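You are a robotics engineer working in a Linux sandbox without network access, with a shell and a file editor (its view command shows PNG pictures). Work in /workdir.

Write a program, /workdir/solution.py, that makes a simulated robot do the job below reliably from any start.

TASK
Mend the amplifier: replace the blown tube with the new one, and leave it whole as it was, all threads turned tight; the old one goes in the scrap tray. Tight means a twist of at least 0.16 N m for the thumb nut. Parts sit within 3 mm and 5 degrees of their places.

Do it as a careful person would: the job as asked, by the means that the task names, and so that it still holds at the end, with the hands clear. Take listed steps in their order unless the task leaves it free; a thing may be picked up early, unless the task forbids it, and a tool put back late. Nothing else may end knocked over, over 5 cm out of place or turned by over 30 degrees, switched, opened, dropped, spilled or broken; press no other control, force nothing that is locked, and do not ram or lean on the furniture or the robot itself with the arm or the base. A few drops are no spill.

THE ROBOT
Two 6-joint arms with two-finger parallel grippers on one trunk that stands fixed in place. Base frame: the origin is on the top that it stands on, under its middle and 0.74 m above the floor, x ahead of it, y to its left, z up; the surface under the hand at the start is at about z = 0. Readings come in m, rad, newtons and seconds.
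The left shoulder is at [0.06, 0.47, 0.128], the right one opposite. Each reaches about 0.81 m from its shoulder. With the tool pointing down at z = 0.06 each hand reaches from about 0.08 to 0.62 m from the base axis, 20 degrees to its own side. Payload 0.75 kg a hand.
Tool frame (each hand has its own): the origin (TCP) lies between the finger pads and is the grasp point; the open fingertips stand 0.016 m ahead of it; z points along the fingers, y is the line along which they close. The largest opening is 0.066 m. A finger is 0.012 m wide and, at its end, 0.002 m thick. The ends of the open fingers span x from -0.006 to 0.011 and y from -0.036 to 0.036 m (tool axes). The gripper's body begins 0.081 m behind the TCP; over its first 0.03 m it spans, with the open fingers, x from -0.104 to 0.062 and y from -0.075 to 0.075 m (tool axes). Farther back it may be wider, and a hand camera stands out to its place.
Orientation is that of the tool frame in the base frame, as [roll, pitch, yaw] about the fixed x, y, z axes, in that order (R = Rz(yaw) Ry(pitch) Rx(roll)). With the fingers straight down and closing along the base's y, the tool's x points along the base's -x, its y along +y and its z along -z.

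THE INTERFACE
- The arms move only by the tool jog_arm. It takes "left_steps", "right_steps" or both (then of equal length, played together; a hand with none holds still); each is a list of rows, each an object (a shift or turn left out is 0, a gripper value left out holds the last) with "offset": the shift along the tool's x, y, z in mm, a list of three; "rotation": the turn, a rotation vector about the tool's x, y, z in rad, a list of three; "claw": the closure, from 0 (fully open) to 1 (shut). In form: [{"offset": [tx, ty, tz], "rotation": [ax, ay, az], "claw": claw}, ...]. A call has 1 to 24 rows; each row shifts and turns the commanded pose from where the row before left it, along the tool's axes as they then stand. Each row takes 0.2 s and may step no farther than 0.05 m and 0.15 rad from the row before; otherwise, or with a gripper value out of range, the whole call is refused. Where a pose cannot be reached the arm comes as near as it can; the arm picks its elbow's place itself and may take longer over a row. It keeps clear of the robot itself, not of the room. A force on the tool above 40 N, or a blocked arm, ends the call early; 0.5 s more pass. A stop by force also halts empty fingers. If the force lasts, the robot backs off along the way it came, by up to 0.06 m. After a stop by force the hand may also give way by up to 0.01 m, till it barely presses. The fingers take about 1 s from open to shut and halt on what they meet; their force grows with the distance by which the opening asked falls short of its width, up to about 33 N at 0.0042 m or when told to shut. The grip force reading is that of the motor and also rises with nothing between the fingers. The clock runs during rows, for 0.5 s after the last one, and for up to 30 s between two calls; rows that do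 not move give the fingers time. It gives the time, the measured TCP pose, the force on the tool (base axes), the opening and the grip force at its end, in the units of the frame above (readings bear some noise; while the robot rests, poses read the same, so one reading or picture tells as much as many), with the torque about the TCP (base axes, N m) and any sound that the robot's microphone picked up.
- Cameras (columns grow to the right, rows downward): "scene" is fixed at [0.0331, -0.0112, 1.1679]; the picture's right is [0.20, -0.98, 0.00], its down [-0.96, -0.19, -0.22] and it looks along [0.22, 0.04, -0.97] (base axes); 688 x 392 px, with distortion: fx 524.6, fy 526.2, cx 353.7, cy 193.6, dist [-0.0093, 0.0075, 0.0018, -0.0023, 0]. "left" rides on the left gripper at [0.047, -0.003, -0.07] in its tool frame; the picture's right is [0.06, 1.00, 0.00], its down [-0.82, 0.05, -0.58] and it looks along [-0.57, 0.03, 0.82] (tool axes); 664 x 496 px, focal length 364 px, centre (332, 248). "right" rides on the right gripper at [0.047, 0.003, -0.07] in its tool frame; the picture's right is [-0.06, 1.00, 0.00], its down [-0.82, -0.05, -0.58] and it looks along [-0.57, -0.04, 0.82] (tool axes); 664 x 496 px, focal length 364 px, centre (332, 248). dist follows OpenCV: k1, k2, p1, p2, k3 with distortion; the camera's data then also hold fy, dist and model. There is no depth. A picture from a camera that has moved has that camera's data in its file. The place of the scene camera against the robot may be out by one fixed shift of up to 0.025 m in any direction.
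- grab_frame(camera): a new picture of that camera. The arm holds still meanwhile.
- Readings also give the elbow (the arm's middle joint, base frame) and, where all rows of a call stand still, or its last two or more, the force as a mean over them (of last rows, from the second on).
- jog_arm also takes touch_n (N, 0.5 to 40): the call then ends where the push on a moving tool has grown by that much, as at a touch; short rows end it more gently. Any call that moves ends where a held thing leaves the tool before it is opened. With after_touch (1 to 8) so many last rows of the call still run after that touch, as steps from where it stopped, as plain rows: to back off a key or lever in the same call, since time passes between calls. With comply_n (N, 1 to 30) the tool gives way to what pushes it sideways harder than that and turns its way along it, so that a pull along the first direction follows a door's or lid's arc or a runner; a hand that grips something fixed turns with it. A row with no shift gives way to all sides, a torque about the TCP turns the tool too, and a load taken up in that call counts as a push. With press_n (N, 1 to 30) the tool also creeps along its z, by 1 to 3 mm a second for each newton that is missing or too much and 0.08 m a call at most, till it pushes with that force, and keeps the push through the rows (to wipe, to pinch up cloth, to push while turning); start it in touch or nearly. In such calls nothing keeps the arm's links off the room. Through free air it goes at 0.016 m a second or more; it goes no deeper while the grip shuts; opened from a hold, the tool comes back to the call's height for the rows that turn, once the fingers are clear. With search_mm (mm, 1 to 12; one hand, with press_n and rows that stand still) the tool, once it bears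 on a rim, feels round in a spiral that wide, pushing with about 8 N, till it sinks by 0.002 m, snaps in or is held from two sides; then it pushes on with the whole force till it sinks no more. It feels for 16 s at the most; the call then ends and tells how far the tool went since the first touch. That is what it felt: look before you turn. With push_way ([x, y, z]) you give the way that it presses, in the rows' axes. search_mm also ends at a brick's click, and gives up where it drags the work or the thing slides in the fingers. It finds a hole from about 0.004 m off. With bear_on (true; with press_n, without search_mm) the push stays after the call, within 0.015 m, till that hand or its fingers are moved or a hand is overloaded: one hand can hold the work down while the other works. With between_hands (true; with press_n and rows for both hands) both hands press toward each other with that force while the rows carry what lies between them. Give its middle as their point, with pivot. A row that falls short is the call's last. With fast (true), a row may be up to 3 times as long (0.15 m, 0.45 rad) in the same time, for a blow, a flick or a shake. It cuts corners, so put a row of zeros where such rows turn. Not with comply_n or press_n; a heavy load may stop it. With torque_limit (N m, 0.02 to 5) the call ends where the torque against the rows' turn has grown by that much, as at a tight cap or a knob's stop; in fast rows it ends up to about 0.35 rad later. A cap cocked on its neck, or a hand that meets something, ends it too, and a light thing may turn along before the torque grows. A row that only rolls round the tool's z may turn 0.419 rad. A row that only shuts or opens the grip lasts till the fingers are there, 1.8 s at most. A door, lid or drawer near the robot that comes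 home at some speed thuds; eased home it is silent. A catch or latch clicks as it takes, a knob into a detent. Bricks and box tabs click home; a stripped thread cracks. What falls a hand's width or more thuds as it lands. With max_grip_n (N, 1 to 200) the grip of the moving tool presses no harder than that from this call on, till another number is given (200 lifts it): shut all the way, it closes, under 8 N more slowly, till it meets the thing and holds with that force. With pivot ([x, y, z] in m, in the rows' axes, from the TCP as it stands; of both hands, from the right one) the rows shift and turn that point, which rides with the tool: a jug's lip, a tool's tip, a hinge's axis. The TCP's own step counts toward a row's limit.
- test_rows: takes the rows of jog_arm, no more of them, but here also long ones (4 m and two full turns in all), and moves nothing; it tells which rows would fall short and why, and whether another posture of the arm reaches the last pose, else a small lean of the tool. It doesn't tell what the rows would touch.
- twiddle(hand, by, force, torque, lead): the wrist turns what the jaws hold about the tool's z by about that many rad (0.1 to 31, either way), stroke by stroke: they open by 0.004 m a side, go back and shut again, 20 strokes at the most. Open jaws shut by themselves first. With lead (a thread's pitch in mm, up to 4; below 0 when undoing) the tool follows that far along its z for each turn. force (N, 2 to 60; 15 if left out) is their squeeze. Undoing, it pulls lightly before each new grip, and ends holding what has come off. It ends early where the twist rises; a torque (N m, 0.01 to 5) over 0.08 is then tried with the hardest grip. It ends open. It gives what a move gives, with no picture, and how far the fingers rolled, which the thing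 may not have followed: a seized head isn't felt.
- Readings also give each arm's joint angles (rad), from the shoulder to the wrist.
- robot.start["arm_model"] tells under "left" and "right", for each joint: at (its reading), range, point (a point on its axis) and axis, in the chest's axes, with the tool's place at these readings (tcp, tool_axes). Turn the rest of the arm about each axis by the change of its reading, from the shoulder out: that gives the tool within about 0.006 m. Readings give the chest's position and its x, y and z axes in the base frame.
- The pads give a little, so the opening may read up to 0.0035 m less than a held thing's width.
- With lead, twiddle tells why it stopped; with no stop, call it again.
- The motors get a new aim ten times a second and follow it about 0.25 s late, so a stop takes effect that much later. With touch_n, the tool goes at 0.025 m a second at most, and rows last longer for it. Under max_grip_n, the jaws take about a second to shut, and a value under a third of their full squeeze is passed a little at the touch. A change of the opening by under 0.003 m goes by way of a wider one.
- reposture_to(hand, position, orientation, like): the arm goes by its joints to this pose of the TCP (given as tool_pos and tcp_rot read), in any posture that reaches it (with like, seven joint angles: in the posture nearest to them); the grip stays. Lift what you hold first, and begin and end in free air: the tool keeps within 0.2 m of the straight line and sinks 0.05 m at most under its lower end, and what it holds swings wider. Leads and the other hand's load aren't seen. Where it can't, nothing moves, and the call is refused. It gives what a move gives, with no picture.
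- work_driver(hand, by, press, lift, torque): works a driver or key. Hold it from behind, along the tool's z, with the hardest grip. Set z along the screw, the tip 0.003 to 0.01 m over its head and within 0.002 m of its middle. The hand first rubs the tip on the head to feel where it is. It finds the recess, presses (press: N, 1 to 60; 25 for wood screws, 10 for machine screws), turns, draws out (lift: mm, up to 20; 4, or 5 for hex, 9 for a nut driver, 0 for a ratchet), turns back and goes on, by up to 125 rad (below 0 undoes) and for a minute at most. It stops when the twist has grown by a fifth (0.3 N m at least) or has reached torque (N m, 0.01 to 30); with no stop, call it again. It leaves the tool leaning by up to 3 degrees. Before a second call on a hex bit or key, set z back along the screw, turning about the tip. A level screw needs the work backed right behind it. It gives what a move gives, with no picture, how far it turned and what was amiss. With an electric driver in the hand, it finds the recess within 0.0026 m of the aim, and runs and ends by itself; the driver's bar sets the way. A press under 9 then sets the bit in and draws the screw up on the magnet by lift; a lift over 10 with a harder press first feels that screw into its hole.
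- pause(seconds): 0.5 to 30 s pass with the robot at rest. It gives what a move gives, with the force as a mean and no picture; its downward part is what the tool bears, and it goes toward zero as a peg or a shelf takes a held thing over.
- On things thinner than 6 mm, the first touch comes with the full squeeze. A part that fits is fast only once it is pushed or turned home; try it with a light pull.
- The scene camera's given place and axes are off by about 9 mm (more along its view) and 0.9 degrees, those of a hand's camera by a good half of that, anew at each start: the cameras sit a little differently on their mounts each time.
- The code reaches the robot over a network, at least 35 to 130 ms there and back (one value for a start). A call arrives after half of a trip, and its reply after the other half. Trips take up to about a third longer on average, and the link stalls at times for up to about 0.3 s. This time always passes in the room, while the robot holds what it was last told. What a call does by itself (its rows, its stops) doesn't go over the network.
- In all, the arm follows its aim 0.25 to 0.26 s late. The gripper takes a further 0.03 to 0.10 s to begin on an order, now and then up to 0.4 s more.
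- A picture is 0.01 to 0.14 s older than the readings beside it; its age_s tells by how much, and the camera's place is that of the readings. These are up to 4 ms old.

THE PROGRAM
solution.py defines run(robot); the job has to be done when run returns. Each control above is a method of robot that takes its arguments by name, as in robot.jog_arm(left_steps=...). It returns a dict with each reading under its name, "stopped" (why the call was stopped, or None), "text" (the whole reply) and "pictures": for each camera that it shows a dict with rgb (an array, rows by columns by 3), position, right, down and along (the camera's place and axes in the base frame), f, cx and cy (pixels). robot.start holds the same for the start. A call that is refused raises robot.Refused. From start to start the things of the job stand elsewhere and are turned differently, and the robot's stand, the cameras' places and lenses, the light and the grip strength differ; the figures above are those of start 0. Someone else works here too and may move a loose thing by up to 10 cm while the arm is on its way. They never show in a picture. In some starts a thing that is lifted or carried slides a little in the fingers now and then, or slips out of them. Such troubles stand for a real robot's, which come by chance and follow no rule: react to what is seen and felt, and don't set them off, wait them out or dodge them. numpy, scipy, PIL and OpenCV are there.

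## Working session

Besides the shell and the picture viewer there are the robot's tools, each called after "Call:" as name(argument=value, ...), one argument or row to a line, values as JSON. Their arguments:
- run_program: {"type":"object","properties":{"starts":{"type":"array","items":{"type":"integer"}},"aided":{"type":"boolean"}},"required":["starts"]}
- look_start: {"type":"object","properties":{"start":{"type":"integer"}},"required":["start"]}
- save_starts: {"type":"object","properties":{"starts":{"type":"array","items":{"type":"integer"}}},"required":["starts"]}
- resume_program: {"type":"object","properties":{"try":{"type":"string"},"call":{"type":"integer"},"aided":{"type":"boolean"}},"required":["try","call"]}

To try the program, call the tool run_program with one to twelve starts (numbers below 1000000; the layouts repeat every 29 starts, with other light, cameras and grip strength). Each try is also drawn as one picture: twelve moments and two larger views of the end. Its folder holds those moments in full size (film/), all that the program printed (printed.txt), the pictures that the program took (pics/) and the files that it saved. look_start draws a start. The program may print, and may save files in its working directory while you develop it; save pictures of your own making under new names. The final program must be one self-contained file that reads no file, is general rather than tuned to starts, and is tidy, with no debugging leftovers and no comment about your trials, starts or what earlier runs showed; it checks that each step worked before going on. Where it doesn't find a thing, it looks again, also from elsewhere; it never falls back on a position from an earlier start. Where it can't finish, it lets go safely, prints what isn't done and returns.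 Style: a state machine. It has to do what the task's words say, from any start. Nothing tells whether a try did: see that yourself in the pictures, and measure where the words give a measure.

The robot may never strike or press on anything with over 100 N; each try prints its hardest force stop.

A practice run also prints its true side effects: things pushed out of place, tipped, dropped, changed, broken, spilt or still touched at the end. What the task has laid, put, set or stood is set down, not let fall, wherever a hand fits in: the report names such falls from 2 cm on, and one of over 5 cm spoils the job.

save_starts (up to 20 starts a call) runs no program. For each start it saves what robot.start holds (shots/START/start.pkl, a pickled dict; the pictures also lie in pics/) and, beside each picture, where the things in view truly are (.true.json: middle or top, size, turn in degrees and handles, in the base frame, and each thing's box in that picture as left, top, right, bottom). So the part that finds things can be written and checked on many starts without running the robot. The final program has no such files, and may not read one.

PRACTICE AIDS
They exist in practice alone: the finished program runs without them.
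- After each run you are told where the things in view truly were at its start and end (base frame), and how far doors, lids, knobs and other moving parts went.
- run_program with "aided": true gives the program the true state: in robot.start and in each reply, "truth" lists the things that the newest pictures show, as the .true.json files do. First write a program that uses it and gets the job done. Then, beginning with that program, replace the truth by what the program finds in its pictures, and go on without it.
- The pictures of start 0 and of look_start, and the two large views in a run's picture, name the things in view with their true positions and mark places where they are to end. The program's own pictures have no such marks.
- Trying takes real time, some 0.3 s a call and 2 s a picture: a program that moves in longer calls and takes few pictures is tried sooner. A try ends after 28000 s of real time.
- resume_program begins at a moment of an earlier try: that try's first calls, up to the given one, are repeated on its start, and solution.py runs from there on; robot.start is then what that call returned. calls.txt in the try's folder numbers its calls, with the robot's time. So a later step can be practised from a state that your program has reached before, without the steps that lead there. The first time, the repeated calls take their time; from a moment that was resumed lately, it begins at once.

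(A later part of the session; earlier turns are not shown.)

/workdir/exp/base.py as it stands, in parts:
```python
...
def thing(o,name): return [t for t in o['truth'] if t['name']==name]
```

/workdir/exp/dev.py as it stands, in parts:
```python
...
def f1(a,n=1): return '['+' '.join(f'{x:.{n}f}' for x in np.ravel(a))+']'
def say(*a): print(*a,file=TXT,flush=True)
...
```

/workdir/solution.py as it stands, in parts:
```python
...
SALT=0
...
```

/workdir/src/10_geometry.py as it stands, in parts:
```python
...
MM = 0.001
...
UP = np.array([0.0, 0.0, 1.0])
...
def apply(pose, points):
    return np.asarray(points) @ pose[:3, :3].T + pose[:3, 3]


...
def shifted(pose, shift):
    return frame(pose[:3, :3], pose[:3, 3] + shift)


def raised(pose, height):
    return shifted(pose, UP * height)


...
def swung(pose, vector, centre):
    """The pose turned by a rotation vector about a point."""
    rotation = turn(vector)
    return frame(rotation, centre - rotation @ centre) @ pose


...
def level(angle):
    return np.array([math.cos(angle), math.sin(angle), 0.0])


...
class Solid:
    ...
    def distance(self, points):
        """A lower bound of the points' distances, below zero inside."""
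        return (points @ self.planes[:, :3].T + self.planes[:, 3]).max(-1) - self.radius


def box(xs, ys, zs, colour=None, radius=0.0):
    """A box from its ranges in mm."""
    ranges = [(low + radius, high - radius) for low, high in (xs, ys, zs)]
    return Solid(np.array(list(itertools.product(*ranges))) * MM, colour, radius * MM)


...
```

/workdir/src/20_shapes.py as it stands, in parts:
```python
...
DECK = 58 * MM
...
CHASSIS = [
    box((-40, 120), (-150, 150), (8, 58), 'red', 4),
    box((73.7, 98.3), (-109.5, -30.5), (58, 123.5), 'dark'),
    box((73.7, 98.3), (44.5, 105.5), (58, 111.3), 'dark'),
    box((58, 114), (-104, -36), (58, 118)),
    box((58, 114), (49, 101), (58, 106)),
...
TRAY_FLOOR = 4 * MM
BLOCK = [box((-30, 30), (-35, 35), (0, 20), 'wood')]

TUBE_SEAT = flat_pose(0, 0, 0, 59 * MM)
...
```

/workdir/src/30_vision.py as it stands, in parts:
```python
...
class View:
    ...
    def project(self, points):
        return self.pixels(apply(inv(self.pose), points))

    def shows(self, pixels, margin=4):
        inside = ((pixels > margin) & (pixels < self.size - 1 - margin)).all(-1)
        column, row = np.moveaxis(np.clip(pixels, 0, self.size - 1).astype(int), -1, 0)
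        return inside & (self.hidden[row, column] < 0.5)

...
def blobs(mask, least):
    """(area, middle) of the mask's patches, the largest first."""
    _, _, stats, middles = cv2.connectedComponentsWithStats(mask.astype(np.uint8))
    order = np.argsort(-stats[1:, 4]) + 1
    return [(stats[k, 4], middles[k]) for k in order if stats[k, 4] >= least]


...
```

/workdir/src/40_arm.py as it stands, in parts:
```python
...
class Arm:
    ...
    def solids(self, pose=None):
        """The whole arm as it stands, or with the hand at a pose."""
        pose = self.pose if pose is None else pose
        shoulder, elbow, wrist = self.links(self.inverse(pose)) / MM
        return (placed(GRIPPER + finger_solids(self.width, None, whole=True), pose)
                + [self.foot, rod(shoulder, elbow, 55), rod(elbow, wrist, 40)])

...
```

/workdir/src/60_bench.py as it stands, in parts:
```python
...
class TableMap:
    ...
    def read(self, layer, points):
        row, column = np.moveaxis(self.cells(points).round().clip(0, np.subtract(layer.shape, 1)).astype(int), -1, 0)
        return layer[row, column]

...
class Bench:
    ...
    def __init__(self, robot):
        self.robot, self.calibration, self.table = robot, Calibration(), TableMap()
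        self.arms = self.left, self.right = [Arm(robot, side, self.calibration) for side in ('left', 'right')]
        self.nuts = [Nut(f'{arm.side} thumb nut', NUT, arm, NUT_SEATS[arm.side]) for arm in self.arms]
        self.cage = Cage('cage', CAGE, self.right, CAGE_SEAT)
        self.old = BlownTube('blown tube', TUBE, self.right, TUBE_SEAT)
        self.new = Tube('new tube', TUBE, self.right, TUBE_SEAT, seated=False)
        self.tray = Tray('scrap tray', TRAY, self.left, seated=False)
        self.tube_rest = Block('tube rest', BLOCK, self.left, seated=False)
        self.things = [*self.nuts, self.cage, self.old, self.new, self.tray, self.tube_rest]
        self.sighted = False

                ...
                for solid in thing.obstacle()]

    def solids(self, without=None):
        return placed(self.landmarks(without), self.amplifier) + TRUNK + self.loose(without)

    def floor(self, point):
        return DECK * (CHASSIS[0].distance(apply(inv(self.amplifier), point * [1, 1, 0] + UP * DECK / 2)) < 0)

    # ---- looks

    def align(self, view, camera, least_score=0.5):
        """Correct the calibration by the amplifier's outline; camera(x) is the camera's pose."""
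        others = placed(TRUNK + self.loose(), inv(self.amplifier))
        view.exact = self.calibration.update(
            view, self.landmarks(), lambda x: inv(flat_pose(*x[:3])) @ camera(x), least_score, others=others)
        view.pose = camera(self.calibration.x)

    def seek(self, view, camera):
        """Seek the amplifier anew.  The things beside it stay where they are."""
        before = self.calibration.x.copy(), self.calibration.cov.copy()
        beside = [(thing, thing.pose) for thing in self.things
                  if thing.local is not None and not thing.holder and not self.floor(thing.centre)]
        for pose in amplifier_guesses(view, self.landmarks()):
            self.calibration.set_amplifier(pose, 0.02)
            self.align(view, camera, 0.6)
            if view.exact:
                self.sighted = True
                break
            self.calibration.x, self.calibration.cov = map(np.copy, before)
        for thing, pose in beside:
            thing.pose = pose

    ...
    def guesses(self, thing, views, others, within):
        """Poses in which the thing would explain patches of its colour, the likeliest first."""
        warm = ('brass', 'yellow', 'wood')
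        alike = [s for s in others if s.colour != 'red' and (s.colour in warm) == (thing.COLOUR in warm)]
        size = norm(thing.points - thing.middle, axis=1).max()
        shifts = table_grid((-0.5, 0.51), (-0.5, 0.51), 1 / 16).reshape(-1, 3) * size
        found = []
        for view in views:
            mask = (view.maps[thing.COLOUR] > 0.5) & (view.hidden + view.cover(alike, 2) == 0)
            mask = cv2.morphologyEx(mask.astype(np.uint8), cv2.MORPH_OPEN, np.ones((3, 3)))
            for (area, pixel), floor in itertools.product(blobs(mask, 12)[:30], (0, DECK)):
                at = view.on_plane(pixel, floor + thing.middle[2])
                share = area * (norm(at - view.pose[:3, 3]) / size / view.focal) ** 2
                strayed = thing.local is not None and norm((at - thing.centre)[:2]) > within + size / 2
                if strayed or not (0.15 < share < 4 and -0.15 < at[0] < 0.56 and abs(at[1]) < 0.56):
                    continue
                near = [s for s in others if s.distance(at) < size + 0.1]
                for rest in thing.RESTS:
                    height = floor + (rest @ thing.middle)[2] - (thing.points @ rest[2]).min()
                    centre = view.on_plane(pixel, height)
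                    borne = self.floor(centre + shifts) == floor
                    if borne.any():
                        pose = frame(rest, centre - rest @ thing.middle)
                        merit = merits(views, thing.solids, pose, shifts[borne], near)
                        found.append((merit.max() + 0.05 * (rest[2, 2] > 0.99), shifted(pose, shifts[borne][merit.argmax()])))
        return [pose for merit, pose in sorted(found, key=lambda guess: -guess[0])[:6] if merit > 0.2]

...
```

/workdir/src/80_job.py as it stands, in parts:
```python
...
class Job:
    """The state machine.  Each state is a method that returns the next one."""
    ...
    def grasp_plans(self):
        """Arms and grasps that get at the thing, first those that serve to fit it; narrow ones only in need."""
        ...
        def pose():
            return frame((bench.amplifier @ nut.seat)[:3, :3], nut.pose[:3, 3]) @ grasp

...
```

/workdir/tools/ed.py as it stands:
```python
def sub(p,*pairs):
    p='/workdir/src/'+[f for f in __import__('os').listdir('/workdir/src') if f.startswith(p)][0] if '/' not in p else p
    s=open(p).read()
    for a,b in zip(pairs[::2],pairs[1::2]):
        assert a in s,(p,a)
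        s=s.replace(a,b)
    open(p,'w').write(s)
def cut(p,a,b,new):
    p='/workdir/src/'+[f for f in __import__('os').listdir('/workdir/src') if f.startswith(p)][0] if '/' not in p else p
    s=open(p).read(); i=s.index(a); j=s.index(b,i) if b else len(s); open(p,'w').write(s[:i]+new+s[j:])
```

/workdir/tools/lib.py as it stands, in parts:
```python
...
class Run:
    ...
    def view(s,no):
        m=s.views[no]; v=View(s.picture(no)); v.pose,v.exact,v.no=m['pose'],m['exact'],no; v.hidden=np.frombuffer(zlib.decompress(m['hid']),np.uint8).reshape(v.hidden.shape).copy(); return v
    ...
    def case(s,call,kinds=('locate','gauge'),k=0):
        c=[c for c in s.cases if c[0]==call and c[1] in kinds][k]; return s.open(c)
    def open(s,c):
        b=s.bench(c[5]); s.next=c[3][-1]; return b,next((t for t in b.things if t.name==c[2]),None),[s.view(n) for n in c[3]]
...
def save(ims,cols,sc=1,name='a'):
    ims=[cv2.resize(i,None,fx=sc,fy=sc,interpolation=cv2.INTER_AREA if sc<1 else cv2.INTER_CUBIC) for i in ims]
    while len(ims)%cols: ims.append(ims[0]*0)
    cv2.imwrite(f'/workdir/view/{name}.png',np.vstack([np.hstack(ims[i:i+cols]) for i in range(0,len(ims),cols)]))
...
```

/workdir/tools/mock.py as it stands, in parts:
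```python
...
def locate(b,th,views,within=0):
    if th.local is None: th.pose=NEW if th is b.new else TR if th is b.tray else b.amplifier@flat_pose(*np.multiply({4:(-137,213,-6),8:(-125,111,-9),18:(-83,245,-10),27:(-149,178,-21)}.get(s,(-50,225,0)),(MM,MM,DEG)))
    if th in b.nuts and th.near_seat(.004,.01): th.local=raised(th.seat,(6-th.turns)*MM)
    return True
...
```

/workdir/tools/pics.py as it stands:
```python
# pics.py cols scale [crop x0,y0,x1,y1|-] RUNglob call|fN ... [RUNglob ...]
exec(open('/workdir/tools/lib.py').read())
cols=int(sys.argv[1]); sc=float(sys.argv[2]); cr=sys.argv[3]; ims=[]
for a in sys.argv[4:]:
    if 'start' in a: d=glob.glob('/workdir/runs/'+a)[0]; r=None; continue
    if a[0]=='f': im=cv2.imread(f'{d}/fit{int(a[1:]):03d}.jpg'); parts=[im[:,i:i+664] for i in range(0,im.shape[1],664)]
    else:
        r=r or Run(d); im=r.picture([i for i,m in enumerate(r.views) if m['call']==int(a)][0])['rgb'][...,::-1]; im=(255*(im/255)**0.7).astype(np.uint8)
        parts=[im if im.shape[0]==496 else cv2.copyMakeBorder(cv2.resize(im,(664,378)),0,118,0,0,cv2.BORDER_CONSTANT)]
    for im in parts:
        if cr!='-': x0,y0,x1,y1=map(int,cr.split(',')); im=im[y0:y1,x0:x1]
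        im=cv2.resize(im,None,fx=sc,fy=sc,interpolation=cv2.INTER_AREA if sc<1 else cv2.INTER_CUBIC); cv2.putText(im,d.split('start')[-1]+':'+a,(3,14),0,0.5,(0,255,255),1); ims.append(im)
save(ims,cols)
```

Call:
run_program(
  starts=[400,401,402,405,409,412,413,414,415,416],
  aided=true,
)

```text
start 400: the program ran to its end; ended at 3476 s after 1499 calls; force stops 0; side effects: none; picture: runs/034_start400/film.png
truly, at the start (base frame, m): tube cage middle [0.247, -0.18, 0.123], turned -90.0 degrees; rectifier tube middle [0.247, -0.236, 0.102], turned -90.0 degrees; new tube middle [0.122, 0.033, 0.043], turned 84.0 degrees; thumb nut middle [0.247, -0.054, 0.068], turned -90.0 degrees; thumb nut middle [0.247, -0.306, 0.068], turned -90.0 degrees; blown tube middle [0.247, -0.18, 0.102], turned -90.0 degrees; scrap tray inside top [0.342, 0.055, 0.004], turned -90.0 degrees; tuner washer middle [0.288, 0.445, 0.016], turned 90.0 degrees; tuner nut middle [0.326, 0.445, 0.012], turned 90.0 degrees; tuner washer middle [0.288, 0.405, 0.016], turned 90.0 degrees; peg board middle [0.307, 0.465, 0.01], turned -90.0 degrees; tuner nut middle [0.326, 0.405, 0.012], turned 90.0 degrees; bass neck middle [0.417, 0.466, 0.016], turned -90.0 degrees; bass tuner middle [0.315, 0.587, 0.027], turned -90.0 degrees; tube amplifier middle [0.281, -0.18, 0.062], turned -90.0 degrees; bass tuner middle [0.315, 0.641, 0.027], turned -90.0 degrees
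truly, at the end (base frame, m): tube cage middle [0.247, -0.18, 0.123], turned -90.0 degrees; rectifier tube middle [0.247, -0.236, 0.102], turned -90.0 degrees; new tube middle [0.122, 0.033, 0.043], turned 84.0 degrees; thumb nut middle [0.186, 0.056, 0.028], turned 41.0 degrees; thumb nut middle [0.247, -0.306, 0.068], turned -90.0 degrees; blown tube middle [0.247, -0.18, 0.102], turned -90.0 degrees; scrap tray inside top [0.342, 0.055, 0.004], turned -90.0 degrees; tuner washer middle [0.288, 0.445, 0.016], turned 90.0 degrees; tuner washer middle [0.288, 0.405, 0.016], turned 90.0 degrees; peg board middle [0.307, 0.465, 0.01], turned -90.0 degrees; tuner nut middle [0.326, 0.445, 0.012], turned 90.0 degrees; tuner nut middle [0.326, 0.405, 0.012], turned 90.0 degrees; bass tuner middle [0.315, 0.587, 0.027], turned -90.0 degrees; bass tuner middle [0.315, 0.641, 0.027], turned -90.0 degrees; bass neck middle [0.417, 0.466, 0.016], turned -90.0 degrees; bass tuner middle [0.315, 0.695, 0.027], turned -90.0 degrees
Stopped because the step recover keeps failing.
Not done: taking off the left thumb nut.
Not done: taking off the right thumb nut.
Not done: taking off the cage.
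Not done: scrapping the blown tube.
Not done: fitting the new tube.
Not done: fitting the left thumb nut.

start 401: the program ran to its end; ended at 960 s after 511 calls; force stops 0; side effects: none; picture: runs/034_start401/film.png
truly, at the start (base frame, m): tube cage middle [0.147, -0.08, 0.123], turned -90.0 degrees; rectifier tube middle [0.147, -0.136, 0.102], turned -90.0 degrees; new tube middle [0.06, 0.226, 0.043], turned -28.0 degrees; thumb nut middle [0.147, 0.046, 0.068], turned -90.0 degrees; thumb nut middle [0.147, -0.206, 0.068], turned -90.0 degrees; blown tube middle [0.147, -0.08, 0.102], turned -90.0 degrees; scrap tray inside top [0.242, 0.155, 0.004], turned -90.0 degrees; amplifier leaflet middle [0.445, 0.001, 0.133], turned -85.0 degrees; tube amplifier middle [0.181, -0.08, 0.062], turned -90.0 degrees; scrap tray middle [0.242, 0.155, 0.016], turned -90.0 degrees; tube rest middle [0.097, 0.145, 0.01], turned -90.0 degrees
truly, at the end (base frame, m): tube cage middle [-0.004, -0.202, 0.065], turned -61.0 degrees; rectifier tube middle [0.147, -0.136, 0.102], turned -90.0 degrees; new tube middle [0.06, 0.226, 0.043], turned -28.0 degrees; thumb nut middle [0.33, 0.09, 0.008], turned -154.0 degrees; thumb nut middle [0.352, -0.388, 0.008], turned -7.0 degrees; blown tube middle [0.147, -0.08, 0.102], turned -90.0 degrees; scrap tray inside top [0.244, 0.168, 0.004], turned -96.0 degrees; bass neck middle [0.317, 0.566, 0.016], turned -90.0 degrees; silver pole piece middle [0.185, -0.666, 0.017], turned 90.0 degrees; bass neck leaflet middle [0.491, 0.56, 0.133], turned -90.0 degrees; pole holder middle [0.167, -0.73, 0.007], turned -90.0 degrees; cream bobbin middle [0.272, -0.74, 0.007], turned -90.0 degrees;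 black bobbin middle [0.332, -0.74, 0.007], turned -90.0 degrees; scrap tray middle [0.244, 0.168, 0.016], turned -96.0 degrees; tube rest middle [0.097, 0.145, 0.01], turned -90.0 degrees
Stopped because the step pick keeps failing.
Not done: taking off the left thumb nut.
Not done: scrapping the blown tube.
Not done: fitting the new tube.
Not done: fitting the cage.
Not done: fitting the right thumb nut.
Not done: fitting the left thumb nut.

start 402: the program ran to its end; ended at 426 s after 203 calls; force stops 0; side effects: none; picture: runs/034_start402/film.png
truly, at the start (base frame, m): tube cage middle [0.247, -0.08, 0.123], turned -90.0 degrees; rectifier tube middle [0.247, -0.136, 0.102], turned -90.0 degrees; new tube middle [0.097, 0.175, 0.043], turned 110.0 degrees; thumb nut middle [0.247, 0.046, 0.068], turned -90.0 degrees; thumb nut middle [0.247, -0.206, 0.068], turned -90.0 degrees; blown tube middle [0.247, -0.08, 0.102], turned -90.0 degrees; scrap tray inside top [0.342, 0.155, 0.004], turned -90.0 degrees; tube amplifier middle [0.281, -0.08, 0.062], turned -90.0 degrees; tuner washer middle [0.288, 0.505, 0.016], turned 90.0 degrees; tuner nut middle [0.326, 0.505, 0.012], turned 90.0 degrees; tuner washer middle [0.288, 0.545, 0.016], turned 90.0 degrees; tuner nut middle [0.326, 0.545, 0.012], turned 90.0 degrees; peg board middle [0.307, 0.565, 0.01], turned -90.0 degrees; bass neck middle [0.417, 0.566, 0.016], turned -90.0 degrees; amplifier leaflet middle [0.571, -0.147, 0.133], turned -92.0 degrees; bass tuner middle [0.315, 0.687, 0.027], turned -90.0 degrees
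truly, at the end (base frame, m): tube cage middle [0.247, -0.08, 0.123], turned -90.0 degrees; rectifier tube middle [0.247, -0.136, 0.102], turned -90.0 degrees; new tube middle [0.097, 0.175, 0.043], turned 110.0 degrees; thumb nut middle [0.3, 0.05, 0.066], turned -50.0 degrees; thumb nut middle [0.299, -0.396, 0.008], turned -68.0 degrees; blown tube middle [0.247, -0.08, 0.102], turned -90.0 degrees; scrap tray inside top [0.342, 0.155, 0.004], turned -90.0 degrees; gold pole piece middle [0.249, -0.666, 0.017], turned 90.0 degrees; tuner nut middle [0.326, 0.505, 0.012], turned 90.0 degrees; peg board middle [0.307, 0.565, 0.01], turned -90.0 degrees; tube amplifier middle [0.281, -0.08, 0.062], turned -90.0 degrees; pole holder middle [0.267, -0.73, 0.007], turned -90.0 degrees; bass neck middle [0.417, 0.566, 0.016], turned -90.0 degrees; amplifier leaflet middle [0.571, -0.147, 0.133], turned -92.0 degrees; cream bobbin middle [0.372, -0.74, 0.007], turned -90.0 degrees; black bobbin middle [0.432, -0.74, 0.007], turned -90.0 degrees

start 405: the program ran to its end; ended at 460 s after 208 calls; force stops 0; side effects: none; picture: runs/034_start405/film.png
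truly, at the start (base frame, m): tube cage middle [0.247, -0.08, 0.123], turned -90.0 degrees; rectifier tube middle [0.247, -0.136, 0.102], turned -90.0 degrees; new tube middle [0.039, 0.163, 0.043], turned 93.0 degrees; thumb nut middle [0.247, 0.046, 0.068], turned -90.0 degrees; thumb nut middle [0.247, -0.206, 0.068], turned -90.0 degrees; blown tube middle [0.247, -0.08, 0.102], turned -90.0 degrees; scrap tray inside top [0.342, 0.155, 0.004], turned -90.0 degrees; tube amplifier middle [0.281, -0.08, 0.062], turned -90.0 degrees; tube rest middle [0.197, 0.145, 0.01], turned -90.0 degrees; scrap tray middle [0.342, 0.155, 0.016], turned -90.0 degrees; amplifier leaflet middle [0.545, -0.175, 0.133], turned -87.0 degrees
truly, at the end (base frame, m): tube cage middle [0.247, -0.08, 0.123], turned -90.0 degrees; rectifier tube middle [0.247, -0.136, 0.102], turned -90.0 degrees; new tube middle [0.039, 0.163, 0.043], turned 93.0 degrees; thumb nut middle [0.299, 0.096, 0.008], turned 143.0 degrees; thumb nut middle [0.376, -0.438, 0.008], turned -54.0 degrees; blown tube middle [0.247, -0.08, 0.102], turned -90.0 degrees; silver pole piece middle [0.285, -0.666, 0.017], turned 90.0 degrees; gold pole piece middle [0.249, -0.666, 0.017], turned 90.0 degrees; tuner washer middle [0.288, 0.505, 0.016], turned 90.0 degrees; tuner washer middle [0.288, 0.545, 0.016], turned 90.0 degrees; tuner nut middle [0.326, 0.505, 0.012], turned 90.0 degrees; tuner nut middle [0.326, 0.545, 0.012], turned 90.0 degrees; peg board middle [0.307, 0.565, 0.01], turned -90.0 degrees; amplifier leaflet middle [0.545, -0.175, 0.133], turned -87.0 degrees; cream bobbin middle [0.372, -0.74, 0.007], turned -90.0 degrees; black bobbin middle [0.432, -0.74, 0.007], turned -90.0 degrees

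start 409: the program ran to its end; ended at 575 s after 285 calls; force stops 0; side effects: none; picture: runs/034_start409/film.png
truly, at the start (base frame, m): tube cage middle [0.197, -0.13, 0.123], turned -90.0 degrees; rectifier tube middle [0.197, -0.186, 0.102], turned -90.0 degrees; new tube middle [0.069, -0.143, 0.043], turned -70.0 degrees; thumb nut middle [0.197, -0.004, 0.068], turned -90.0 degrees; thumb nut middle [0.197, -0.256, 0.068], turned -90.0 degrees; blown tube middle [0.197, -0.13, 0.102], turned -90.0 degrees; scrap tray inside top [0.292, 0.105, 0.004], turned -90.0 degrees; tuner nut middle [0.276, 0.455, 0.012], turned 90.0 degrees; tuner nut middle [0.276, 0.495, 0.012], turned 90.0 degrees; bass neck middle [0.367, 0.516, 0.016], turned -90.0 degrees; peg board middle [0.257, 0.515, 0.01], turned -90.0 degrees; bass neck leaflet middle [0.541, 0.51, 0.133], turned -90.0 degrees; bass tuner middle [0.265, 0.637, 0.027], turned -90.0 degrees; tube amplifier middle [0.231, -0.13, 0.062], turned -90.0 degrees; bass tuner middle [0.265, 0.691, 0.027], turned -90.0 degrees; bass tuner middle [0.265, 0.745, 0.027], turned -90.0 degrees
truly, at the end (base frame, m): tube cage middle [0.197, -0.13, 0.123], turned -90.0 degrees; rectifier tube middle [0.197, -0.186, 0.102], turned -90.0 degrees; new tube middle [0.069, -0.143, 0.043], turned -70.0 degrees; thumb nut middle [0.003, 0.149, 0.008], turned -51.0 degrees; thumb nut middle [0.386, -0.385, 0.008], turned 174.0 degrees; blown tube middle [0.197, -0.13, 0.102], turned -90.0 degrees; scrap tray inside top [0.293, 0.11, 0.004], turned -93.0 degrees; tube amplifier middle [0.231, -0.13, 0.062], turned -90.0 degrees; amplifier leaflet middle [0.498, -0.087, 0.133], turned -88.0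 degrees; bass neck middle [0.367, 0.516, 0.016], turned -90.0 degrees; silver pole piece middle [0.235, -0.716, 0.017], turned 90.0 degrees; bass neck leaflet middle [0.541, 0.51, 0.133], turned -90.0 degrees; black bobbin middle [0.382, -0.79, 0.007], turned -90.0 degrees; cream bobbin middle [0.322, -0.79, 0.007], turned -90.0 degrees; pole holder middle [0.217, -0.78, 0.007], turned -90.0 degrees

start 412: the program ran to its end; ended at 407 s after 182 calls; force stops 0; side effects: none; picture: runs/034_start412/film.png
truly, at the start (base frame, m): tube cage middle [0.247, -0.08, 0.123], turned -90.0 degrees; rectifier tube middle [0.247, -0.136, 0.102], turned -90.0 degrees; new tube middle [0.115, 0.267, 0.043], turned -148.0 degrees; thumb nut middle [0.247, 0.046, 0.068], turned -90.0 degrees; thumb nut middle [0.247, -0.206, 0.068], turned -90.0 degrees; blown tube middle [0.247, -0.08, 0.102], turned -90.0 degrees; scrap tray inside top [0.342, 0.155, 0.004], turned -90.0 degrees; tube amplifier middle [0.281, -0.08, 0.062], turned -90.0 degrees; tube rest middle [0.197, 0.145, 0.01], turned -90.0 degrees; scrap tray middle [0.342, 0.155, 0.016], turned -90.0 degrees; amplifier leaflet middle [0.537, -0.194, 0.133], turned -91.0 degrees
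truly, at the end (base frame, m): tube cage middle [0.247, -0.08, 0.123], turned -90.0 degrees; rectifier tube middle [0.247, -0.136, 0.102], turned -90.0 degrees; new tube middle [0.115, 0.267, 0.043], turned -148.0 degrees; thumb nut middle [0.284, 0.035, 0.066], turned -64.0 degrees; thumb nut middle [0.219, -0.263, 0.008], turned -52.0 degrees; blown tube middle [0.247, -0.08, 0.102], turned -90.0 degrees; scrap tray inside top [0.341, 0.157, 0.004], turned -91.0 degrees; tube amplifier middle [0.281, -0.08, 0.062], turned -90.0 degrees; tuner washer middle [0.288, 0.505, 0.016], turned 90.0 degrees; tuner washer middle [0.288, 0.545, 0.016], turned 90.0 degrees; tuner nut middle [0.326, 0.505, 0.012], turned 90.0 degrees; tuner nut middle [0.326, 0.545, 0.012], turned 90.0 degrees; peg board middle [0.307, 0.565, 0.01], turned -90.0 degrees; amplifier leaflet middle [0.537, -0.194, 0.133], turned -91.0 degrees; bass neck middle [0.417, 0.566, 0.016], turned -90.0 degrees; tube rest middle [0.197, 0.145, 0.01], turned -90.0 degrees

start 413: the program ran to its end; ended at 662 s after 358 calls; force stops 0; side effects: none; picture: runs/034_start413/film.png
truly, at the start (base frame, m): tube cage middle [0.247, -0.13, 0.123], turned -90.0 degrees; rectifier tube middle [0.247, -0.186, 0.102], turned -90.0 degrees; new tube middle [0.299, 0.203, 0.043], turned -5.0 degrees; thumb nut middle [0.247, -0.004, 0.068], turned -90.0 degrees; thumb nut middle [0.247, -0.256, 0.068], turned -90.0 degrees; blown tube middle [0.247, -0.13, 0.102], turned -90.0 degrees; scrap tray inside top [0.342, 0.105, 0.004], turned -90.0 degrees; tube amplifier middle [0.281, -0.13, 0.062], turned -90.0 degrees; tuner washer middle [0.288, 0.455, 0.016], turned 90.0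 degrees; tuner washer middle [0.288, 0.495, 0.016], turned 90.0 degrees; tuner nut middle [0.326, 0.455, 0.012], turned 90.0 degrees; tuner nut middle [0.326, 0.495, 0.012], turned 90.0 degrees; peg board middle [0.307, 0.515, 0.01], turned -90.0 degrees; bass neck middle [0.417, 0.516, 0.016], turned -90.0 degrees; bass tuner middle [0.315, 0.637, 0.027], turned -90.0 degrees; bass neck leaflet middle [0.591, 0.51, 0.133], turned -90.0 degrees
truly, at the end (base frame, m): tube cage middle [0.119, -0.175, 0.065], turned -90.0 degrees; rectifier tube middle [0.247, -0.186, 0.102], turned -90.0 degrees; new tube middle [0.299, 0.203, 0.043], turned -5.0 degrees; thumb nut middle [-0.023, 0.165, 0.008], turned 172.0 degrees; thumb nut middle [0.369, -0.384, 0.008], turned -82.0 degrees; blown tube middle [0.247, -0.13, 0.102], turned -90.0 degrees; scrap tray inside top [0.343, 0.111, 0.004], turned -93.0 degrees; tube rest middle [0.197, 0.095, 0.01], turned -90.0 degrees; gold pole piece middle [0.249, -0.716, 0.017], turned 90.0 degrees; silver pole piece middle [0.285, -0.716, 0.017], turned 90.0 degrees; scrap tray middle [0.343, 0.111, 0.016], turned -93.0 degrees; tube amplifier middle [0.281, -0.13, 0.062], turned -90.0 degrees; pole holder middle [0.267, -0.78, 0.007], turned -90.0 degrees; tuner washer middle [0.288, 0.455, 0.016], turned 90.0 degrees; cream bobbin middle [0.372, -0.79, 0.007], turned -90.0 degrees

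start 414: the program ran to its end; ended at 399 s after 178 calls; force stops 0; side effects: none; picture: runs/034_start414/film.png
truly, at the start (base frame, m): tube cage middle [0.247, -0.08, 0.123], turned -90.0 degrees; new tube middle [0.178, 0.004, 0.039], turned -54.0 degrees; thumb nut middle [0.247, 0.046, 0.068], turned -90.0 degrees; thumb nut middle [0.247, -0.206, 0.068], turned -90.0 degrees; scrap tray inside top [0.342, 0.155, 0.004], turned -90.0 degrees; tuner washer middle [0.288, 0.505, 0.016], turned 90.0 degrees; tube amplifier middle [0.281, -0.08, 0.062], turned -90.0 degrees; tuner nut middle [0.326, 0.505, 0.012], turned 90.0 degrees; tuner washer middle [0.288, 0.545, 0.016], turned 90.0 degrees; tuner nut middle [0.326, 0.545, 0.012], turned 90.0 degrees; peg board middle [0.307, 0.565, 0.01], turned -90.0 degrees; bass neck middle [0.417, 0.566, 0.016], turned -90.0 degrees; amplifier leaflet middle [0.53, -0.137, 0.133], turned -83.0 degrees; bass neck leaflet middle [0.591, 0.56, 0.133], turned -90.0 degrees; bass tuner middle [0.315, 0.687, 0.027], turned -90.0 degrees; bass tuner middle [0.315, 0.741, 0.027], turned -90.0 degrees
truly, at the end (base frame, m): tube cage middle [0.247, -0.08, 0.123], turned -90.0 degrees; rectifier tube middle [0.247, -0.136, 0.102], turned -90.0 degrees; new tube middle [0.178, 0.001, 0.038], turned -62.0 degrees; thumb nut middle [0.176, 0.124, 0.008], turned -95.0 degrees; thumb nut middle [0.205, -0.253, 0.008], turned -28.0 degrees; blown tube middle [0.247, -0.08, 0.102], turned -90.0 degrees; scrap tray inside top [0.342, 0.155, 0.004], turned -90.0 degrees; tube amplifier middle [0.281, -0.08, 0.062], turned -90.0 degrees; tuner washer middle [0.288, 0.505, 0.016], turned 90.0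 degrees; tuner washer middle [0.288, 0.545, 0.016], turned 90.0 degrees; tube rest middle [0.121, 0.031, 0.01], turned -100.0 degrees; peg board middle [0.307, 0.565, 0.01], turned -90.0 degrees; amplifier leaflet middle [0.53, -0.137, 0.133], turned -83.0 degrees; bass neck middle [0.417, 0.566, 0.016], turned -90.0 degrees; bass tuner middle [0.315, 0.741, 0.027], turned -90.0 degrees; gold pole piece middle [0.249, -0.666, 0.017], turned 90.0 degrees

start 415: the program ran to its end; ended at 696 s after 302 calls; force stops 0; side effects: none; picture: runs/034_start415/film.png
truly, at the start (base frame, m): tube cage middle [0.147, -0.08, 0.123], turned -90.0 degrees; rectifier tube middle [0.147, -0.136, 0.102], turned -90.0 degrees; new tube middle [0.137, 0.238, 0.043], turned -156.0 degrees; thumb nut middle [0.147, 0.046, 0.068], turned -90.0 degrees; thumb nut middle [0.147, -0.206, 0.068], turned -90.0 degrees; blown tube middle [0.147, -0.08, 0.102], turned -90.0 degrees; scrap tray inside top [0.242, 0.155, 0.004], turned -90.0 degrees; amplifier leaflet middle [0.443, -0.205, 0.133], turned -101.0 degrees; bass neck leaflet middle [0.49, 0.56, 0.133], turned -90.0 degrees; tube amplifier middle [0.181, -0.08, 0.062], turned -90.0 degrees; tuner nut middle [0.226, 0.505, 0.012], turned 90.0 degrees; tuner washer middle [0.188, 0.505, 0.016], turned 90.0 degrees; tuner nut middle [0.226, 0.545, 0.012], turned 90.0 degrees; bass neck middle [0.317, 0.566, 0.016], turned -90.0 degrees; tuner washer middle [0.188, 0.545, 0.016], turned 90.0 degrees; peg board middle [0.207, 0.565, 0.01], turned -90.0 degrees
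truly, at the end (base frame, m): tube cage middle [0.147, -0.08, 0.123], turned -90.0 degrees; rectifier tube middle [0.147, -0.136, 0.102], turned -90.0 degrees; new tube middle [0.137, 0.238, 0.043], turned -156.0 degrees; thumb nut middle [0.2, 0.049, 0.066], turned -53.0 degrees; thumb nut middle [0.256, -0.26, 0.008], turned 15.0 degrees; blown tube middle [0.147, -0.08, 0.102], turned -90.0 degrees; scrap tray inside top [0.242, 0.155, 0.004], turned -90.0 degrees; amplifier leaflet middle [0.443, -0.205, 0.133], turned -101.0 degrees; tube amplifier middle [0.181, -0.08, 0.062], turned -90.0 degrees; tuner washer middle [0.188, 0.505, 0.016], turned 90.0 degrees; tuner nut middle [0.226, 0.505, 0.012], turned 90.0 degrees; tuner washer middle [0.188, 0.545, 0.016], turned 90.0 degrees; tuner nut middle [0.226, 0.545, 0.012], turned 90.0 degrees; peg board middle [0.207, 0.565, 0.01], turned -90.0 degrees; bass neck middle [0.317, 0.566, 0.016], turned -90.0 degrees; bass neck leaflet middle [0.49, 0.56, 0.133], turned -90.0 degrees

start 416: the program ran to its end; ended at 618 s after 293 calls; force stops 0; side effects: none; picture: runs/034_start416/film.png
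truly, at the start (base frame, m): tube cage middle [0.147, -0.08, 0.123], turned -90.0 degrees; rectifier tube middle [0.147, -0.136, 0.102], turned -90.0 degrees; new tube middle [0.021, 0.188, 0.043], turned 137.0 degrees; thumb nut middle [0.147, 0.046, 0.068], turned -90.0 degrees; thumb nut middle [0.147, -0.206, 0.068], turned -90.0 degrees; blown tube middle [0.147, -0.08, 0.102], turned -90.0 degrees; scrap tray inside top [0.242, 0.155, 0.004], turned -90.0 degrees; amplifier leaflet middle [0.465, -0.176, 0.133], turned -87.0 degrees; bass neck leaflet middle [0.49, 0.56, 0.133], turned -90.0 degrees; tube amplifier middle [0.181, -0.08, 0.062], turned -90.0 degrees; bass neck middle [0.317, 0.566, 0.016], turned -90.0 degrees; peg board middle [0.207, 0.565, 0.01], turned -90.0 degrees; bass tuner middle [0.215, 0.687, 0.027], turned -90.0 degrees; bass tuner middle [0.215, 0.741, 0.027], turned -90.0 degrees
truly, at the end (base frame, m): tube cage middle [0.147, -0.08, 0.123], turned -90.0 degrees; rectifier tube middle [0.147, -0.136, 0.102], turned -90.0 degrees; new tube middle [0.021, 0.188, 0.043], turned 137.0 degrees; thumb nut middle [-0.096, 0.162, 0.008], turned 7.0 degrees; thumb nut middle [-0.042, -0.219, 0.008], turned 128.0 degrees; blown tube middle [0.147, -0.08, 0.102], turned -90.0 degrees; scrap tray inside top [0.243, 0.162, 0.004], turned -93.0 degrees; tube amplifier middle [0.181, -0.08, 0.062], turned -90.0 degrees; bass neck middle [0.317, 0.566, 0.016], turned -90.0 degrees; bass neck leaflet middle [0.49, 0.56, 0.133], turned -90.0 degrees; tube rest middle [0.093, 0.152, 0.01], turned -89.0 degrees; scrap tray middle [0.243, 0.162, 0.016], turned -93.0 degrees
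```

```bash
cd /workdir; tools/story '034*401' 57 420 | grep -v '_nut\|cage' | sed 's/ T-e\[[^]]*\]//g' | cut -c1-260 | head -40
```

```text
#57 set_aside: |!!! INJECT drop left [36 38 12] |!!! TROUBLE the left left the fingers
#60 recover:
#64 find: |locate FAIL f47 0.05/0.00  |locate FAIL f49 0.24/0.10  |locate FAIL f54 0.71/0.41  |L65 0.67/0.46 [171 171 5][-0 46] t7 |locate FAIL f69 0.97/0.80  |locate FAIL f77 0.97/0.80  |L91 0.65/0.52 [176 169 5][-1 39] t7 |L93 0.56/0.39 [173 168 4][-3 47] t7
#84 pick: |L112 0.55/0.41 [172 169 5][-1 47] t7 |locate FAIL f122 0.98/0.88  |L130 0.97/0.68 [183 169 -0][0 -0] t7 |#90 locate scrap tray: f136 0.97/0.79 [97 248 0][0 0] t0 |!!! TROUBLE no hand can get at the left
#90 recover:
#128 set_aside: |!!! INJECT drop right [32 -29 7] |!!! TROUBLE the right left the fingers
#131 recover:
#135 find: |L151 1.00/0.72 [31 -182 15][-166 -69] t180 |L158 0.67/0.68 [32 -188 15][179 -3] t180
#140 pick: |L167 0.96/0.83 [31 -182 15][144 107] t180 |L169 0.94/0.88 [31 -182 15][179 -0] t180 |L171 1.00/0.48 [31 -180 15][-121 -132] t180 |#152r [189 -266 16][30 29] hd -45 w22.2 |G173 0.91/0.35 [30 -184 37][156 -86] t179
#155 set_aside: |G179 0.74/0.54 [193 -296 42][95 25] t90 |G185 0.67/0.52 [194 -297 19][86 22] t81 |L194 1.00/0.72 [193 -297 12][87 22] t90
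#168 pick: |L196 0.84/0.65 [193 -293 13][87 22] t90 |#175r [349 -392 17][40 10] hd -74 w22.1 |G199 0.81/0.56 [192 -295 46][90 21] t90
#178 set_aside: |G202 0.79/0.46 [207 -301 33][1 -1] t2 |G205 0.71/0.48 [202 -303 8][0 0] t3 |L214 0.98/0.84 [205 -309 1][0 -0] t0
#219 pick:
#219 find: |locate FAIL f230 0.68/0.40  |L236 0.94/0.76 [183 168 -0][0 0] t7 |L238 0.89/0.79 [185 169 -0][-0 0] t7 |locate FAIL f246 0.50/0.32  |L248 0.87/0.37 [183 169 -0][0 -0] t7 |L250 0.94/0.62 [183 170 0][0 -0] t7 |L252 0.93/0.81 [183 168 0][0 -0] t7 |#23
#273 pick:
#273 find: |locate FAIL f330 0.66/0.41  |L336 0.91/0.72 [182 169 -0][0 0] t7 |locate FAIL f339 0.60/0.34  |L346 0.92/0.74 [184 170 0][-0 -0] t7 |locate FAIL f349 0.62/0.33  |locate FAIL f356 0.00/0.00  |L364 0.95/0.42 [182 168 0][0 -0] t7 |locate FAIL f367 0.5
#351 recover:
#354 find: |locate FAIL f458 0.67/0.41  |L464 0.91/0.71 [183 169 -0][0 0] t7 |L466 0.92/0.79 [186 169 0][0 0] t7 |locate FAIL f469 0.58/0.34  |L476 0.92/0.46 [185 170 -0][-0 0] t7 |L478 0.90/0.66 [182 170 -0][0 -0] t7 |L480 0.95/0.81 [183 169 0][0 -0] t7 |L482
#371 pick: |L485 0.95/0.82 [183 169 -0][0 -0] t7 |L487 0.94/0.90 [183 169 -0][0 -0] t7 |#375 locate scrap tray: f488 0.95/0.90 [96 247 0][0 0] t0 |!!! TROUBLE no hand can get at the left
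#375 recover:
#379 pick: |L491 0.98/0.83 [183 169 -0][0 -0] t7 |L493 0.97/0.90 [183 169 -0][0 -0] t7 |#383 locate scrap tray: f494 0.90/0.88 [96 247 0][0 0] t0 |!!! TROUBLE no hand can get at the left
#383 recover:
#387 pick: |L497 0.93/0.82 [183 169 -0][0 -0] t7 |L499 0.95/0.89 [183 168 -0][0 -0] t7 |#391 locate scrap tray: f500 0.93/0.89 [96 247 0][0 0] t0 |!!! TROUBLE no hand can get at the left
#391 recover:
#395 pick: |L503 0.95/0.81 [183 169 -0][0 -0] t7 |L505 0.94/0.88 [183 169 -0][0 -0] t7 |#399 locate scrap tray: f506 0.95/0.90 [96 247 0][0 0] t0 |!!! TROUBLE no hand can get at the left
#399 recover:
#403 pick: |L509 0.88/0.81 [183 169 -0][0 -0] t7 |L511 0.92/0.89 [183 169 -0][0 -0] t7 |#407 locate scrap tray: f512 0.92/0.89 [96 247 0][0 0] t0 |!!! TROUBLE no hand can get at the left
#407 recover:
#411 pick: |L515 0.93/0.81 [183 169 -0][0 -0] t7 |L517 0.93/0.88 [183 169 -0][0 -0] t7 |#415 locate scrap tray: f518 0.93/0.90 [96 247 0][0 0] t0 |!!! TROUBLE no hand can get at the left
#415 recover:
#419 pick:
```

```bash
cd /workdir && python3 tools/pics.py 3 0.5 - '034_start401' f69 f485 '034_start400' 70 2>&1 | tail -3;  tools/story '034*400' 60 100 | cut -c1-400; for s in 413 416; do tools/story "034*$s" 57 330 | grep -E '!!! TROUBLE' | sed 's/ T-e\[[^]]*\]//g' | cut -c1-300; done
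```

```text
 |!!! TROUBLE the left left the fingers
#61 recover:
#65 find: |locate FAIL f48 0.23/0.10  |locate FAIL f50 0.10/0.00  |locate FAIL f55 0.65/0.19  |locate FAIL f65 0.46/0.29  |locate FAIL f69 0.40/0.18  |locate FAIL f78 0.58/0.22  |locate FAIL f90 0.48/0.28  |locate FAIL f95 0.67/0.25  |locate FAIL f99 0.00/0.00  |locate FAIL f107 0.65/0.25  |locate FAIL f112 0.45/0.30  |locate FAIL f117 0.00/0.00  |locate FAIL f120 0.48/0.27  |locate FAIL f128 0.45
#57 set_aside: |!!! INJECT drop left [25 29 11] |!!! TROUBLE the left left the fingers
#99 pick: |!!! TROUBLE no hand can get at the left
#137 set_aside: |!!! INJECT drop right [12 -37 13] |!!! TROUBLE the right left the fingers
#259 pick: |!!! TROUBLE no hand can get at the left
#297 pick: |L191 0.76/0.64 [-274 295 11][2 99] t90 |!!! TROUBLE the left hand has met something
#57 set_aside: |!!! INJECT drop left [-28 29 15] |!!! TROUBLE the left left the fingers
#175 undo_nut: |!!! TROUBLE the left arm could not follow its way
#218 set_aside: |!!! INJECT drop right [-9 -32 18] |!!! TROUBLE the right left the fingers
```

View /workdir/view/a.png

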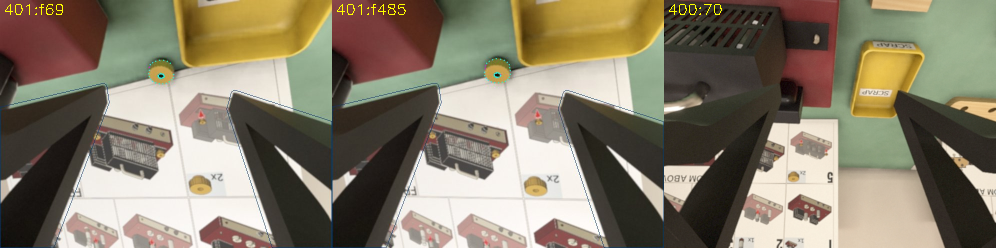

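```bash
cd /workdir && W=260 tools/seg '034*416' 174 181 | grep -v align; W=150 tools/seg '034*413' 297 305 | grep -v align
```

```text
#174 t378 l 7 | [-99.6 155.9 69.3][51.0 -14.2] hd 74.6 F[-1 -3 -1] Tz-0.03 w34.0
#175   locate left nut: ok f224 1.00/0.79 n31 of1 [-242.8 243.3 0.8][-0.2 -0.2] yaw 14.1 d6.8mm 0.4deg TRUE-est[-0.1 -1.4 -0.3] yaw 97 tilt 0
=== #175 undo_nut right nut
#176 t380 r 1 | [217.3 -468.5 279.7][1.4 -0.8] hd 0.3 F[-1 1 -1] Tz-0.02 w34.0
#177 t386 l 4 | [-124.9 183.4 85.9][50.8 -14.3] hd 74.4 F[-2 -4 -1] Tz-0.02 w34.0
#178 t392 l 24 | [56.6 419.2 267.5][26.1 -9.1] hd -133.1 F[-2 -1 -0] Tz0.02 w34.0 left hand out of reach, approached as far as the arm can: row 23 (row 23: joint 5 at its end (1 is at the shoulder); short by 0.009 m and 0.052 rad)
!!! TROUBLE the left arm could not follow its way
=== #178 recover right nut
#179 t393 l 1 | [56.8 419.5 267.6][26.0 -9.0] hd -132.8 F[0 -0 -0] Tz0.00 w40.3
#180 t394 r 1 | [217.3 -468.4 279.7][1.5 -0.8] hd 0.4 F[0 0 -0] Tz0.00 w40.0
=== #181 undo_nut right nut
#297   locate left nut: ok f182 0.65/0.34 n36 of1 [-272.6 296.9 9.1][1.1 90.1] yaw -119.9 d4.1mm 0.6deg TRUE-est[-3.9 -1.9 2.9] yaw 179 tilt 90
=== #297 pick left nut
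#298 t579 l 1 | [-21.5 165.3 70.3][-1.1 -47.9] hd -1.5 F[0 0 -2] Tz-0.04 w33.6
#299 t582 l 14 | [1.0 162.3 68.7][-0.9 40.8] hd -1.6 F[-1 0 1] Tz-0.01 w33.6
#300   locate left nut: ok f191 0.76/0.64 n32 of8 [-274.0 295.9 11.6][2.3 99.0] yaw -120.2 d3.0mm 9.0deg TRUE-est[-2.4 -0.7 1.5] yaw 179 tilt 90
#301 t585 l 5 | [-0.7 163.5 42.6][1.0 50.7] hd -1.4 F[-1 1 1] Tz0.01 w33.6
#302 t586 l 5 | [-0.7 162.2 21.0][0.9 50.8] hd -0.3 F[-1 7 24] Tz0.89 w33.6
#303 t587 l 1 | [-0.5 161.5 21.3][0.8 50.8] hd -0.3 F[-1 1 3] Tz0.13 w33.6
!!! TROUBLE the left hand has met something
=== #303 recover left nut
#304 t588 l 1 | [-0.5 161.5 21.3][0.8 50.8] hd -0.3 F[-0 1 2] Tz0.08 w39.5
#305 t590 l 8 | [-1.1 162.9 58.6][1.5 51.2] hd 0.0 F[1 -0 -2] Tz-0.03 w39.5
```

```bash
cd /workdir && cat > /tmp/w.py <<'E'
exec(open('/workdir/tools/lib.py').read())
r=Run('034*400'); ims=[]; P=np.array([-.061,.236,.028]); nos=[]
for no,m in enumerate(r.views):
    if not 62<m['call']<135: continue
    v=r.view(no); p=apply(m['amp'],P); u=v.project(p)
    if v.shows(u[None],40)[0]:
        x,y=u.astype(int); c=lambda a:cv2.resize(a[y-40:y+40,x-40:x+40],(160,160))
        ims.append(np.vstack([c(v.image[...,::-1].clip(0,255).astype(np.uint8)),c(np.dstack([(v.maps[k]*255).astype(np.uint8) for k in ('wood','brass','brass')]),)])); nos.append((no,m['call']))
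print(nos); save(ims[:7],7)
E
python3 /tmp/w.py 2>&1 | tail -3
```

```text
[(13, 65), (16, 72), (17, 74), (18, 76), (19, 78), (20, 80), (28, 99)]
```

View /workdir/view/a.png

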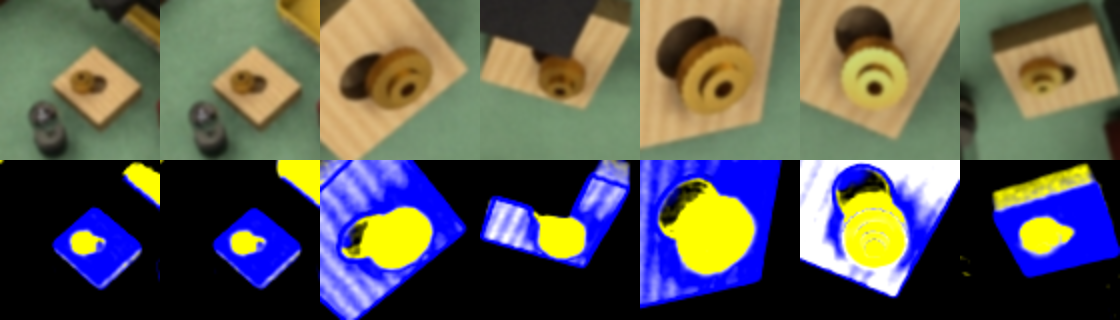

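```bash
cd /workdir && cat > /tmp/e12.py <<'E'
exec(open('/workdir/tools/ed.py').read())
sub('20',"BLOCK = [box((-30, 30), (-35, 35), (0, 20), 'wood')]\n","TUBE_REST = [box((-30, 30), (-35, 35), (0, 20), 'wood')]\nTUBE_REST_TOP = 20 * MM\n")
sub('60',"BLOCK, self.left","TUBE_REST, self.left")
cut('60',"    def floor(self, point):","    # ---- looks",'''    def floor(self, point, without=None):
        """The height of what would bear a thing at this point: the deck, the tube rest or the table."""
        def over(solid, pose):
            return solid.distance(apply(inv(pose), point * [1, 1, 0] + UP * solid.middle[2])) < 0

        rest = self.tube_rest
        on_rest = rest is not without and rest.local is not None and over(TUBE_REST[0], rest.pose)
        return np.maximum(DECK * over(CHASSIS[0], self.amplifier), TUBE_REST_TOP * on_rest)

''')
sub('60',"not thing.holder and not self.floor(thing.centre)]","not thing.holder and self.floor(thing.centre) < DECK]",
"if s.colour != 'red' and","if s.colour not in ('red', 'wood') and",
"blobs(mask, 12)[:30], (0, DECK)):","blobs(mask, 12)[:30], (0, TUBE_REST_TOP, DECK)):",
"self.floor(centre + shifts) == floor","self.floor(centre + shifts, thing) == floor")
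E
python3 /tmp/e12.py; tools/build; cat > /tmp/w2.py <<'E'
exec(open('/workdir/tools/lib.py').read())
import time
r=Run('034*400')
for call in (65,72,74,76,78,80,99):
    b,th,views=r.case(call,('locate',)); t=time.time(); ok=b.locate(th,views,math.inf)
    print(call,ok,apply(inv(b.amplifier),th.centre)/MM,round(th.pose[2,2],2),'%.1fs'%(time.time()-t))
E
python3 /tmp/w2.py 2>&1 | tail
```

```text
Traceback (most recent call last):
  File "/tmp/w2.py", line 5, in <module>
    b,th,views=r.case(call,('locate',)); t=time.time(); ok=b.locate(th,views,math.inf)
               ~~~~~~^^^^^^^^^^^^^^^^^^
  File "<string>", line 29, in case
IndexError: list index out of range
```

```bash
cd /workdir && sed -i 's/(65,72/(72/' /tmp/w2.py; python3 /tmp/w2.py 2>&1 | tail
```

```text
72 False [  9.8 146.7 100. ] 1.0 1.0s
74 False [  9.8 146.7 100. ] 1.0 1.3s
76 True [-60.2 236.   27.5] -1.0 1.3s
78 False [  9.8 146.7 100. ] 1.0 0.8s
80 False [  9.8 146.7 100. ] 1.0 0.6s
99 True [-59.3 244.6  27.5] 1.0 0.6s
```

```bash
cd /workdir && tools/build '034*400' 65
```

```text
(65, 'find')
```

Call:
resume_program(
  try="034_start400",
  call=65,
  aided=true,
)

```text
start 400: the program ran to its end; ended at 1009 s after 483 calls; force stops 0; side effects: none; picture: runs/035_start400/film.png
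truly, at the start (base frame, m): tube cage middle [0.247, -0.18, 0.123], turned -90.0 degrees; rectifier tube middle [0.247, -0.236, 0.102], turned -90.0 degrees; new tube middle [0.122, 0.033, 0.043], turned 84.0 degrees; thumb nut middle [0.247, -0.054, 0.068], turned -90.0 degrees; thumb nut middle [0.247, -0.306, 0.068], turned -90.0 degrees; blown tube middle [0.247, -0.18, 0.102], turned -90.0 degrees; scrap tray inside top [0.342, 0.055, 0.004], turned -90.0 degrees; tuner washer middle [0.288, 0.445, 0.016], turned 90.0 degrees; tuner nut middle [0.326, 0.445, 0.012], turned 90.0 degrees; tuner washer middle [0.288, 0.405, 0.016], turned 90.0 degrees; peg board middle [0.307, 0.465, 0.01], turned -90.0 degrees; tuner nut middle [0.326, 0.405, 0.012], turned 90.0 degrees; bass neck middle [0.417, 0.466, 0.016], turned -90.0 degrees; bass tuner middle [0.315, 0.587, 0.027], turned -90.0 degrees; tube amplifier middle [0.281, -0.18, 0.062], turned -90.0 degrees; bass tuner middle [0.315, 0.641, 0.027], turned -90.0 degrees
truly, at the end (base frame, m): tube cage middle [0.247, -0.181, 0.123], turned -90.0 degrees; rectifier tube middle [0.247, -0.236, 0.102], turned -90.0 degrees; new tube middle [0.247, -0.18, 0.102], turned -90.0 degrees; thumb nut middle [0.247, -0.054, 0.067], turned 132.0 degrees; thumb nut middle [0.247, -0.306, 0.067], turned -97.0 degrees; blown tube middle [0.335, 0.053, 0.02], turned -88.0 degrees; scrap tray inside top [0.342, 0.055, 0.004], turned -90.0 degrees; tuner washer middle [0.288, 0.445, 0.016], turned 90.0 degrees; tuner washer middle [0.288, 0.405, 0.016], turned 90.0 degrees; peg board middle [0.307, 0.465, 0.01], turned -90.0 degrees; tuner nut middle [0.326, 0.445, 0.012], turned 90.0 degrees; tuner nut middle [0.326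, 0.405, 0.012], turned 90.0 degrees; bass tuner middle [0.315, 0.587, 0.027], turned -90.0 degrees; bass tuner middle [0.315, 0.641, 0.027], turned -90.0 degrees; bass neck middle [0.417, 0.466, 0.016], turned -90.0 degrees; bass tuner middle [0.315, 0.695, 0.027], turned -90.0 degrees
The amplifier is mended and the blown tube is in the scrap tray.
```

```bash
cd /workdir && cat > exp/moved.py <<'E'
def PREP(job):
    rng=np.random.default_rng(int(abs(sum(job.robot.start['pictures']['scene']['position']))*1e4)+SALT); b=job.bench
    todo=[*b.nuts,b.cage,b.new]; _p=Job.pick
    def pick(s):
        th=s.thing
        if th in todo and (th.parked or th is b.new):
            todo.remove(th); true=th.pose
            for _ in range(40):
                d=level(rng.uniform(0,7))*rng.uniform(.03,.1); p=shifted(true,d); c=apply(p,th.middle)
                th.pose=p=raised(swung(p,UP*rng.uniform(-.4,.4),c),b.floor(c)-b.floor(apply(true,th.middle)))
                if min(x.distance(apply(p,th.points)+UP*2*MM).min() for x in b.solids(th))>0 and next(s.grasp_plans(),None): say('!!! INJECT move',th.name,f1(d/MM,0)); break
            else: th.pose=true
        return _p(s)
    Job.pick=pick
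E
tools/build -x "SALT=0
$(cat exp/moved.py)"
```

```text
(no output)
```

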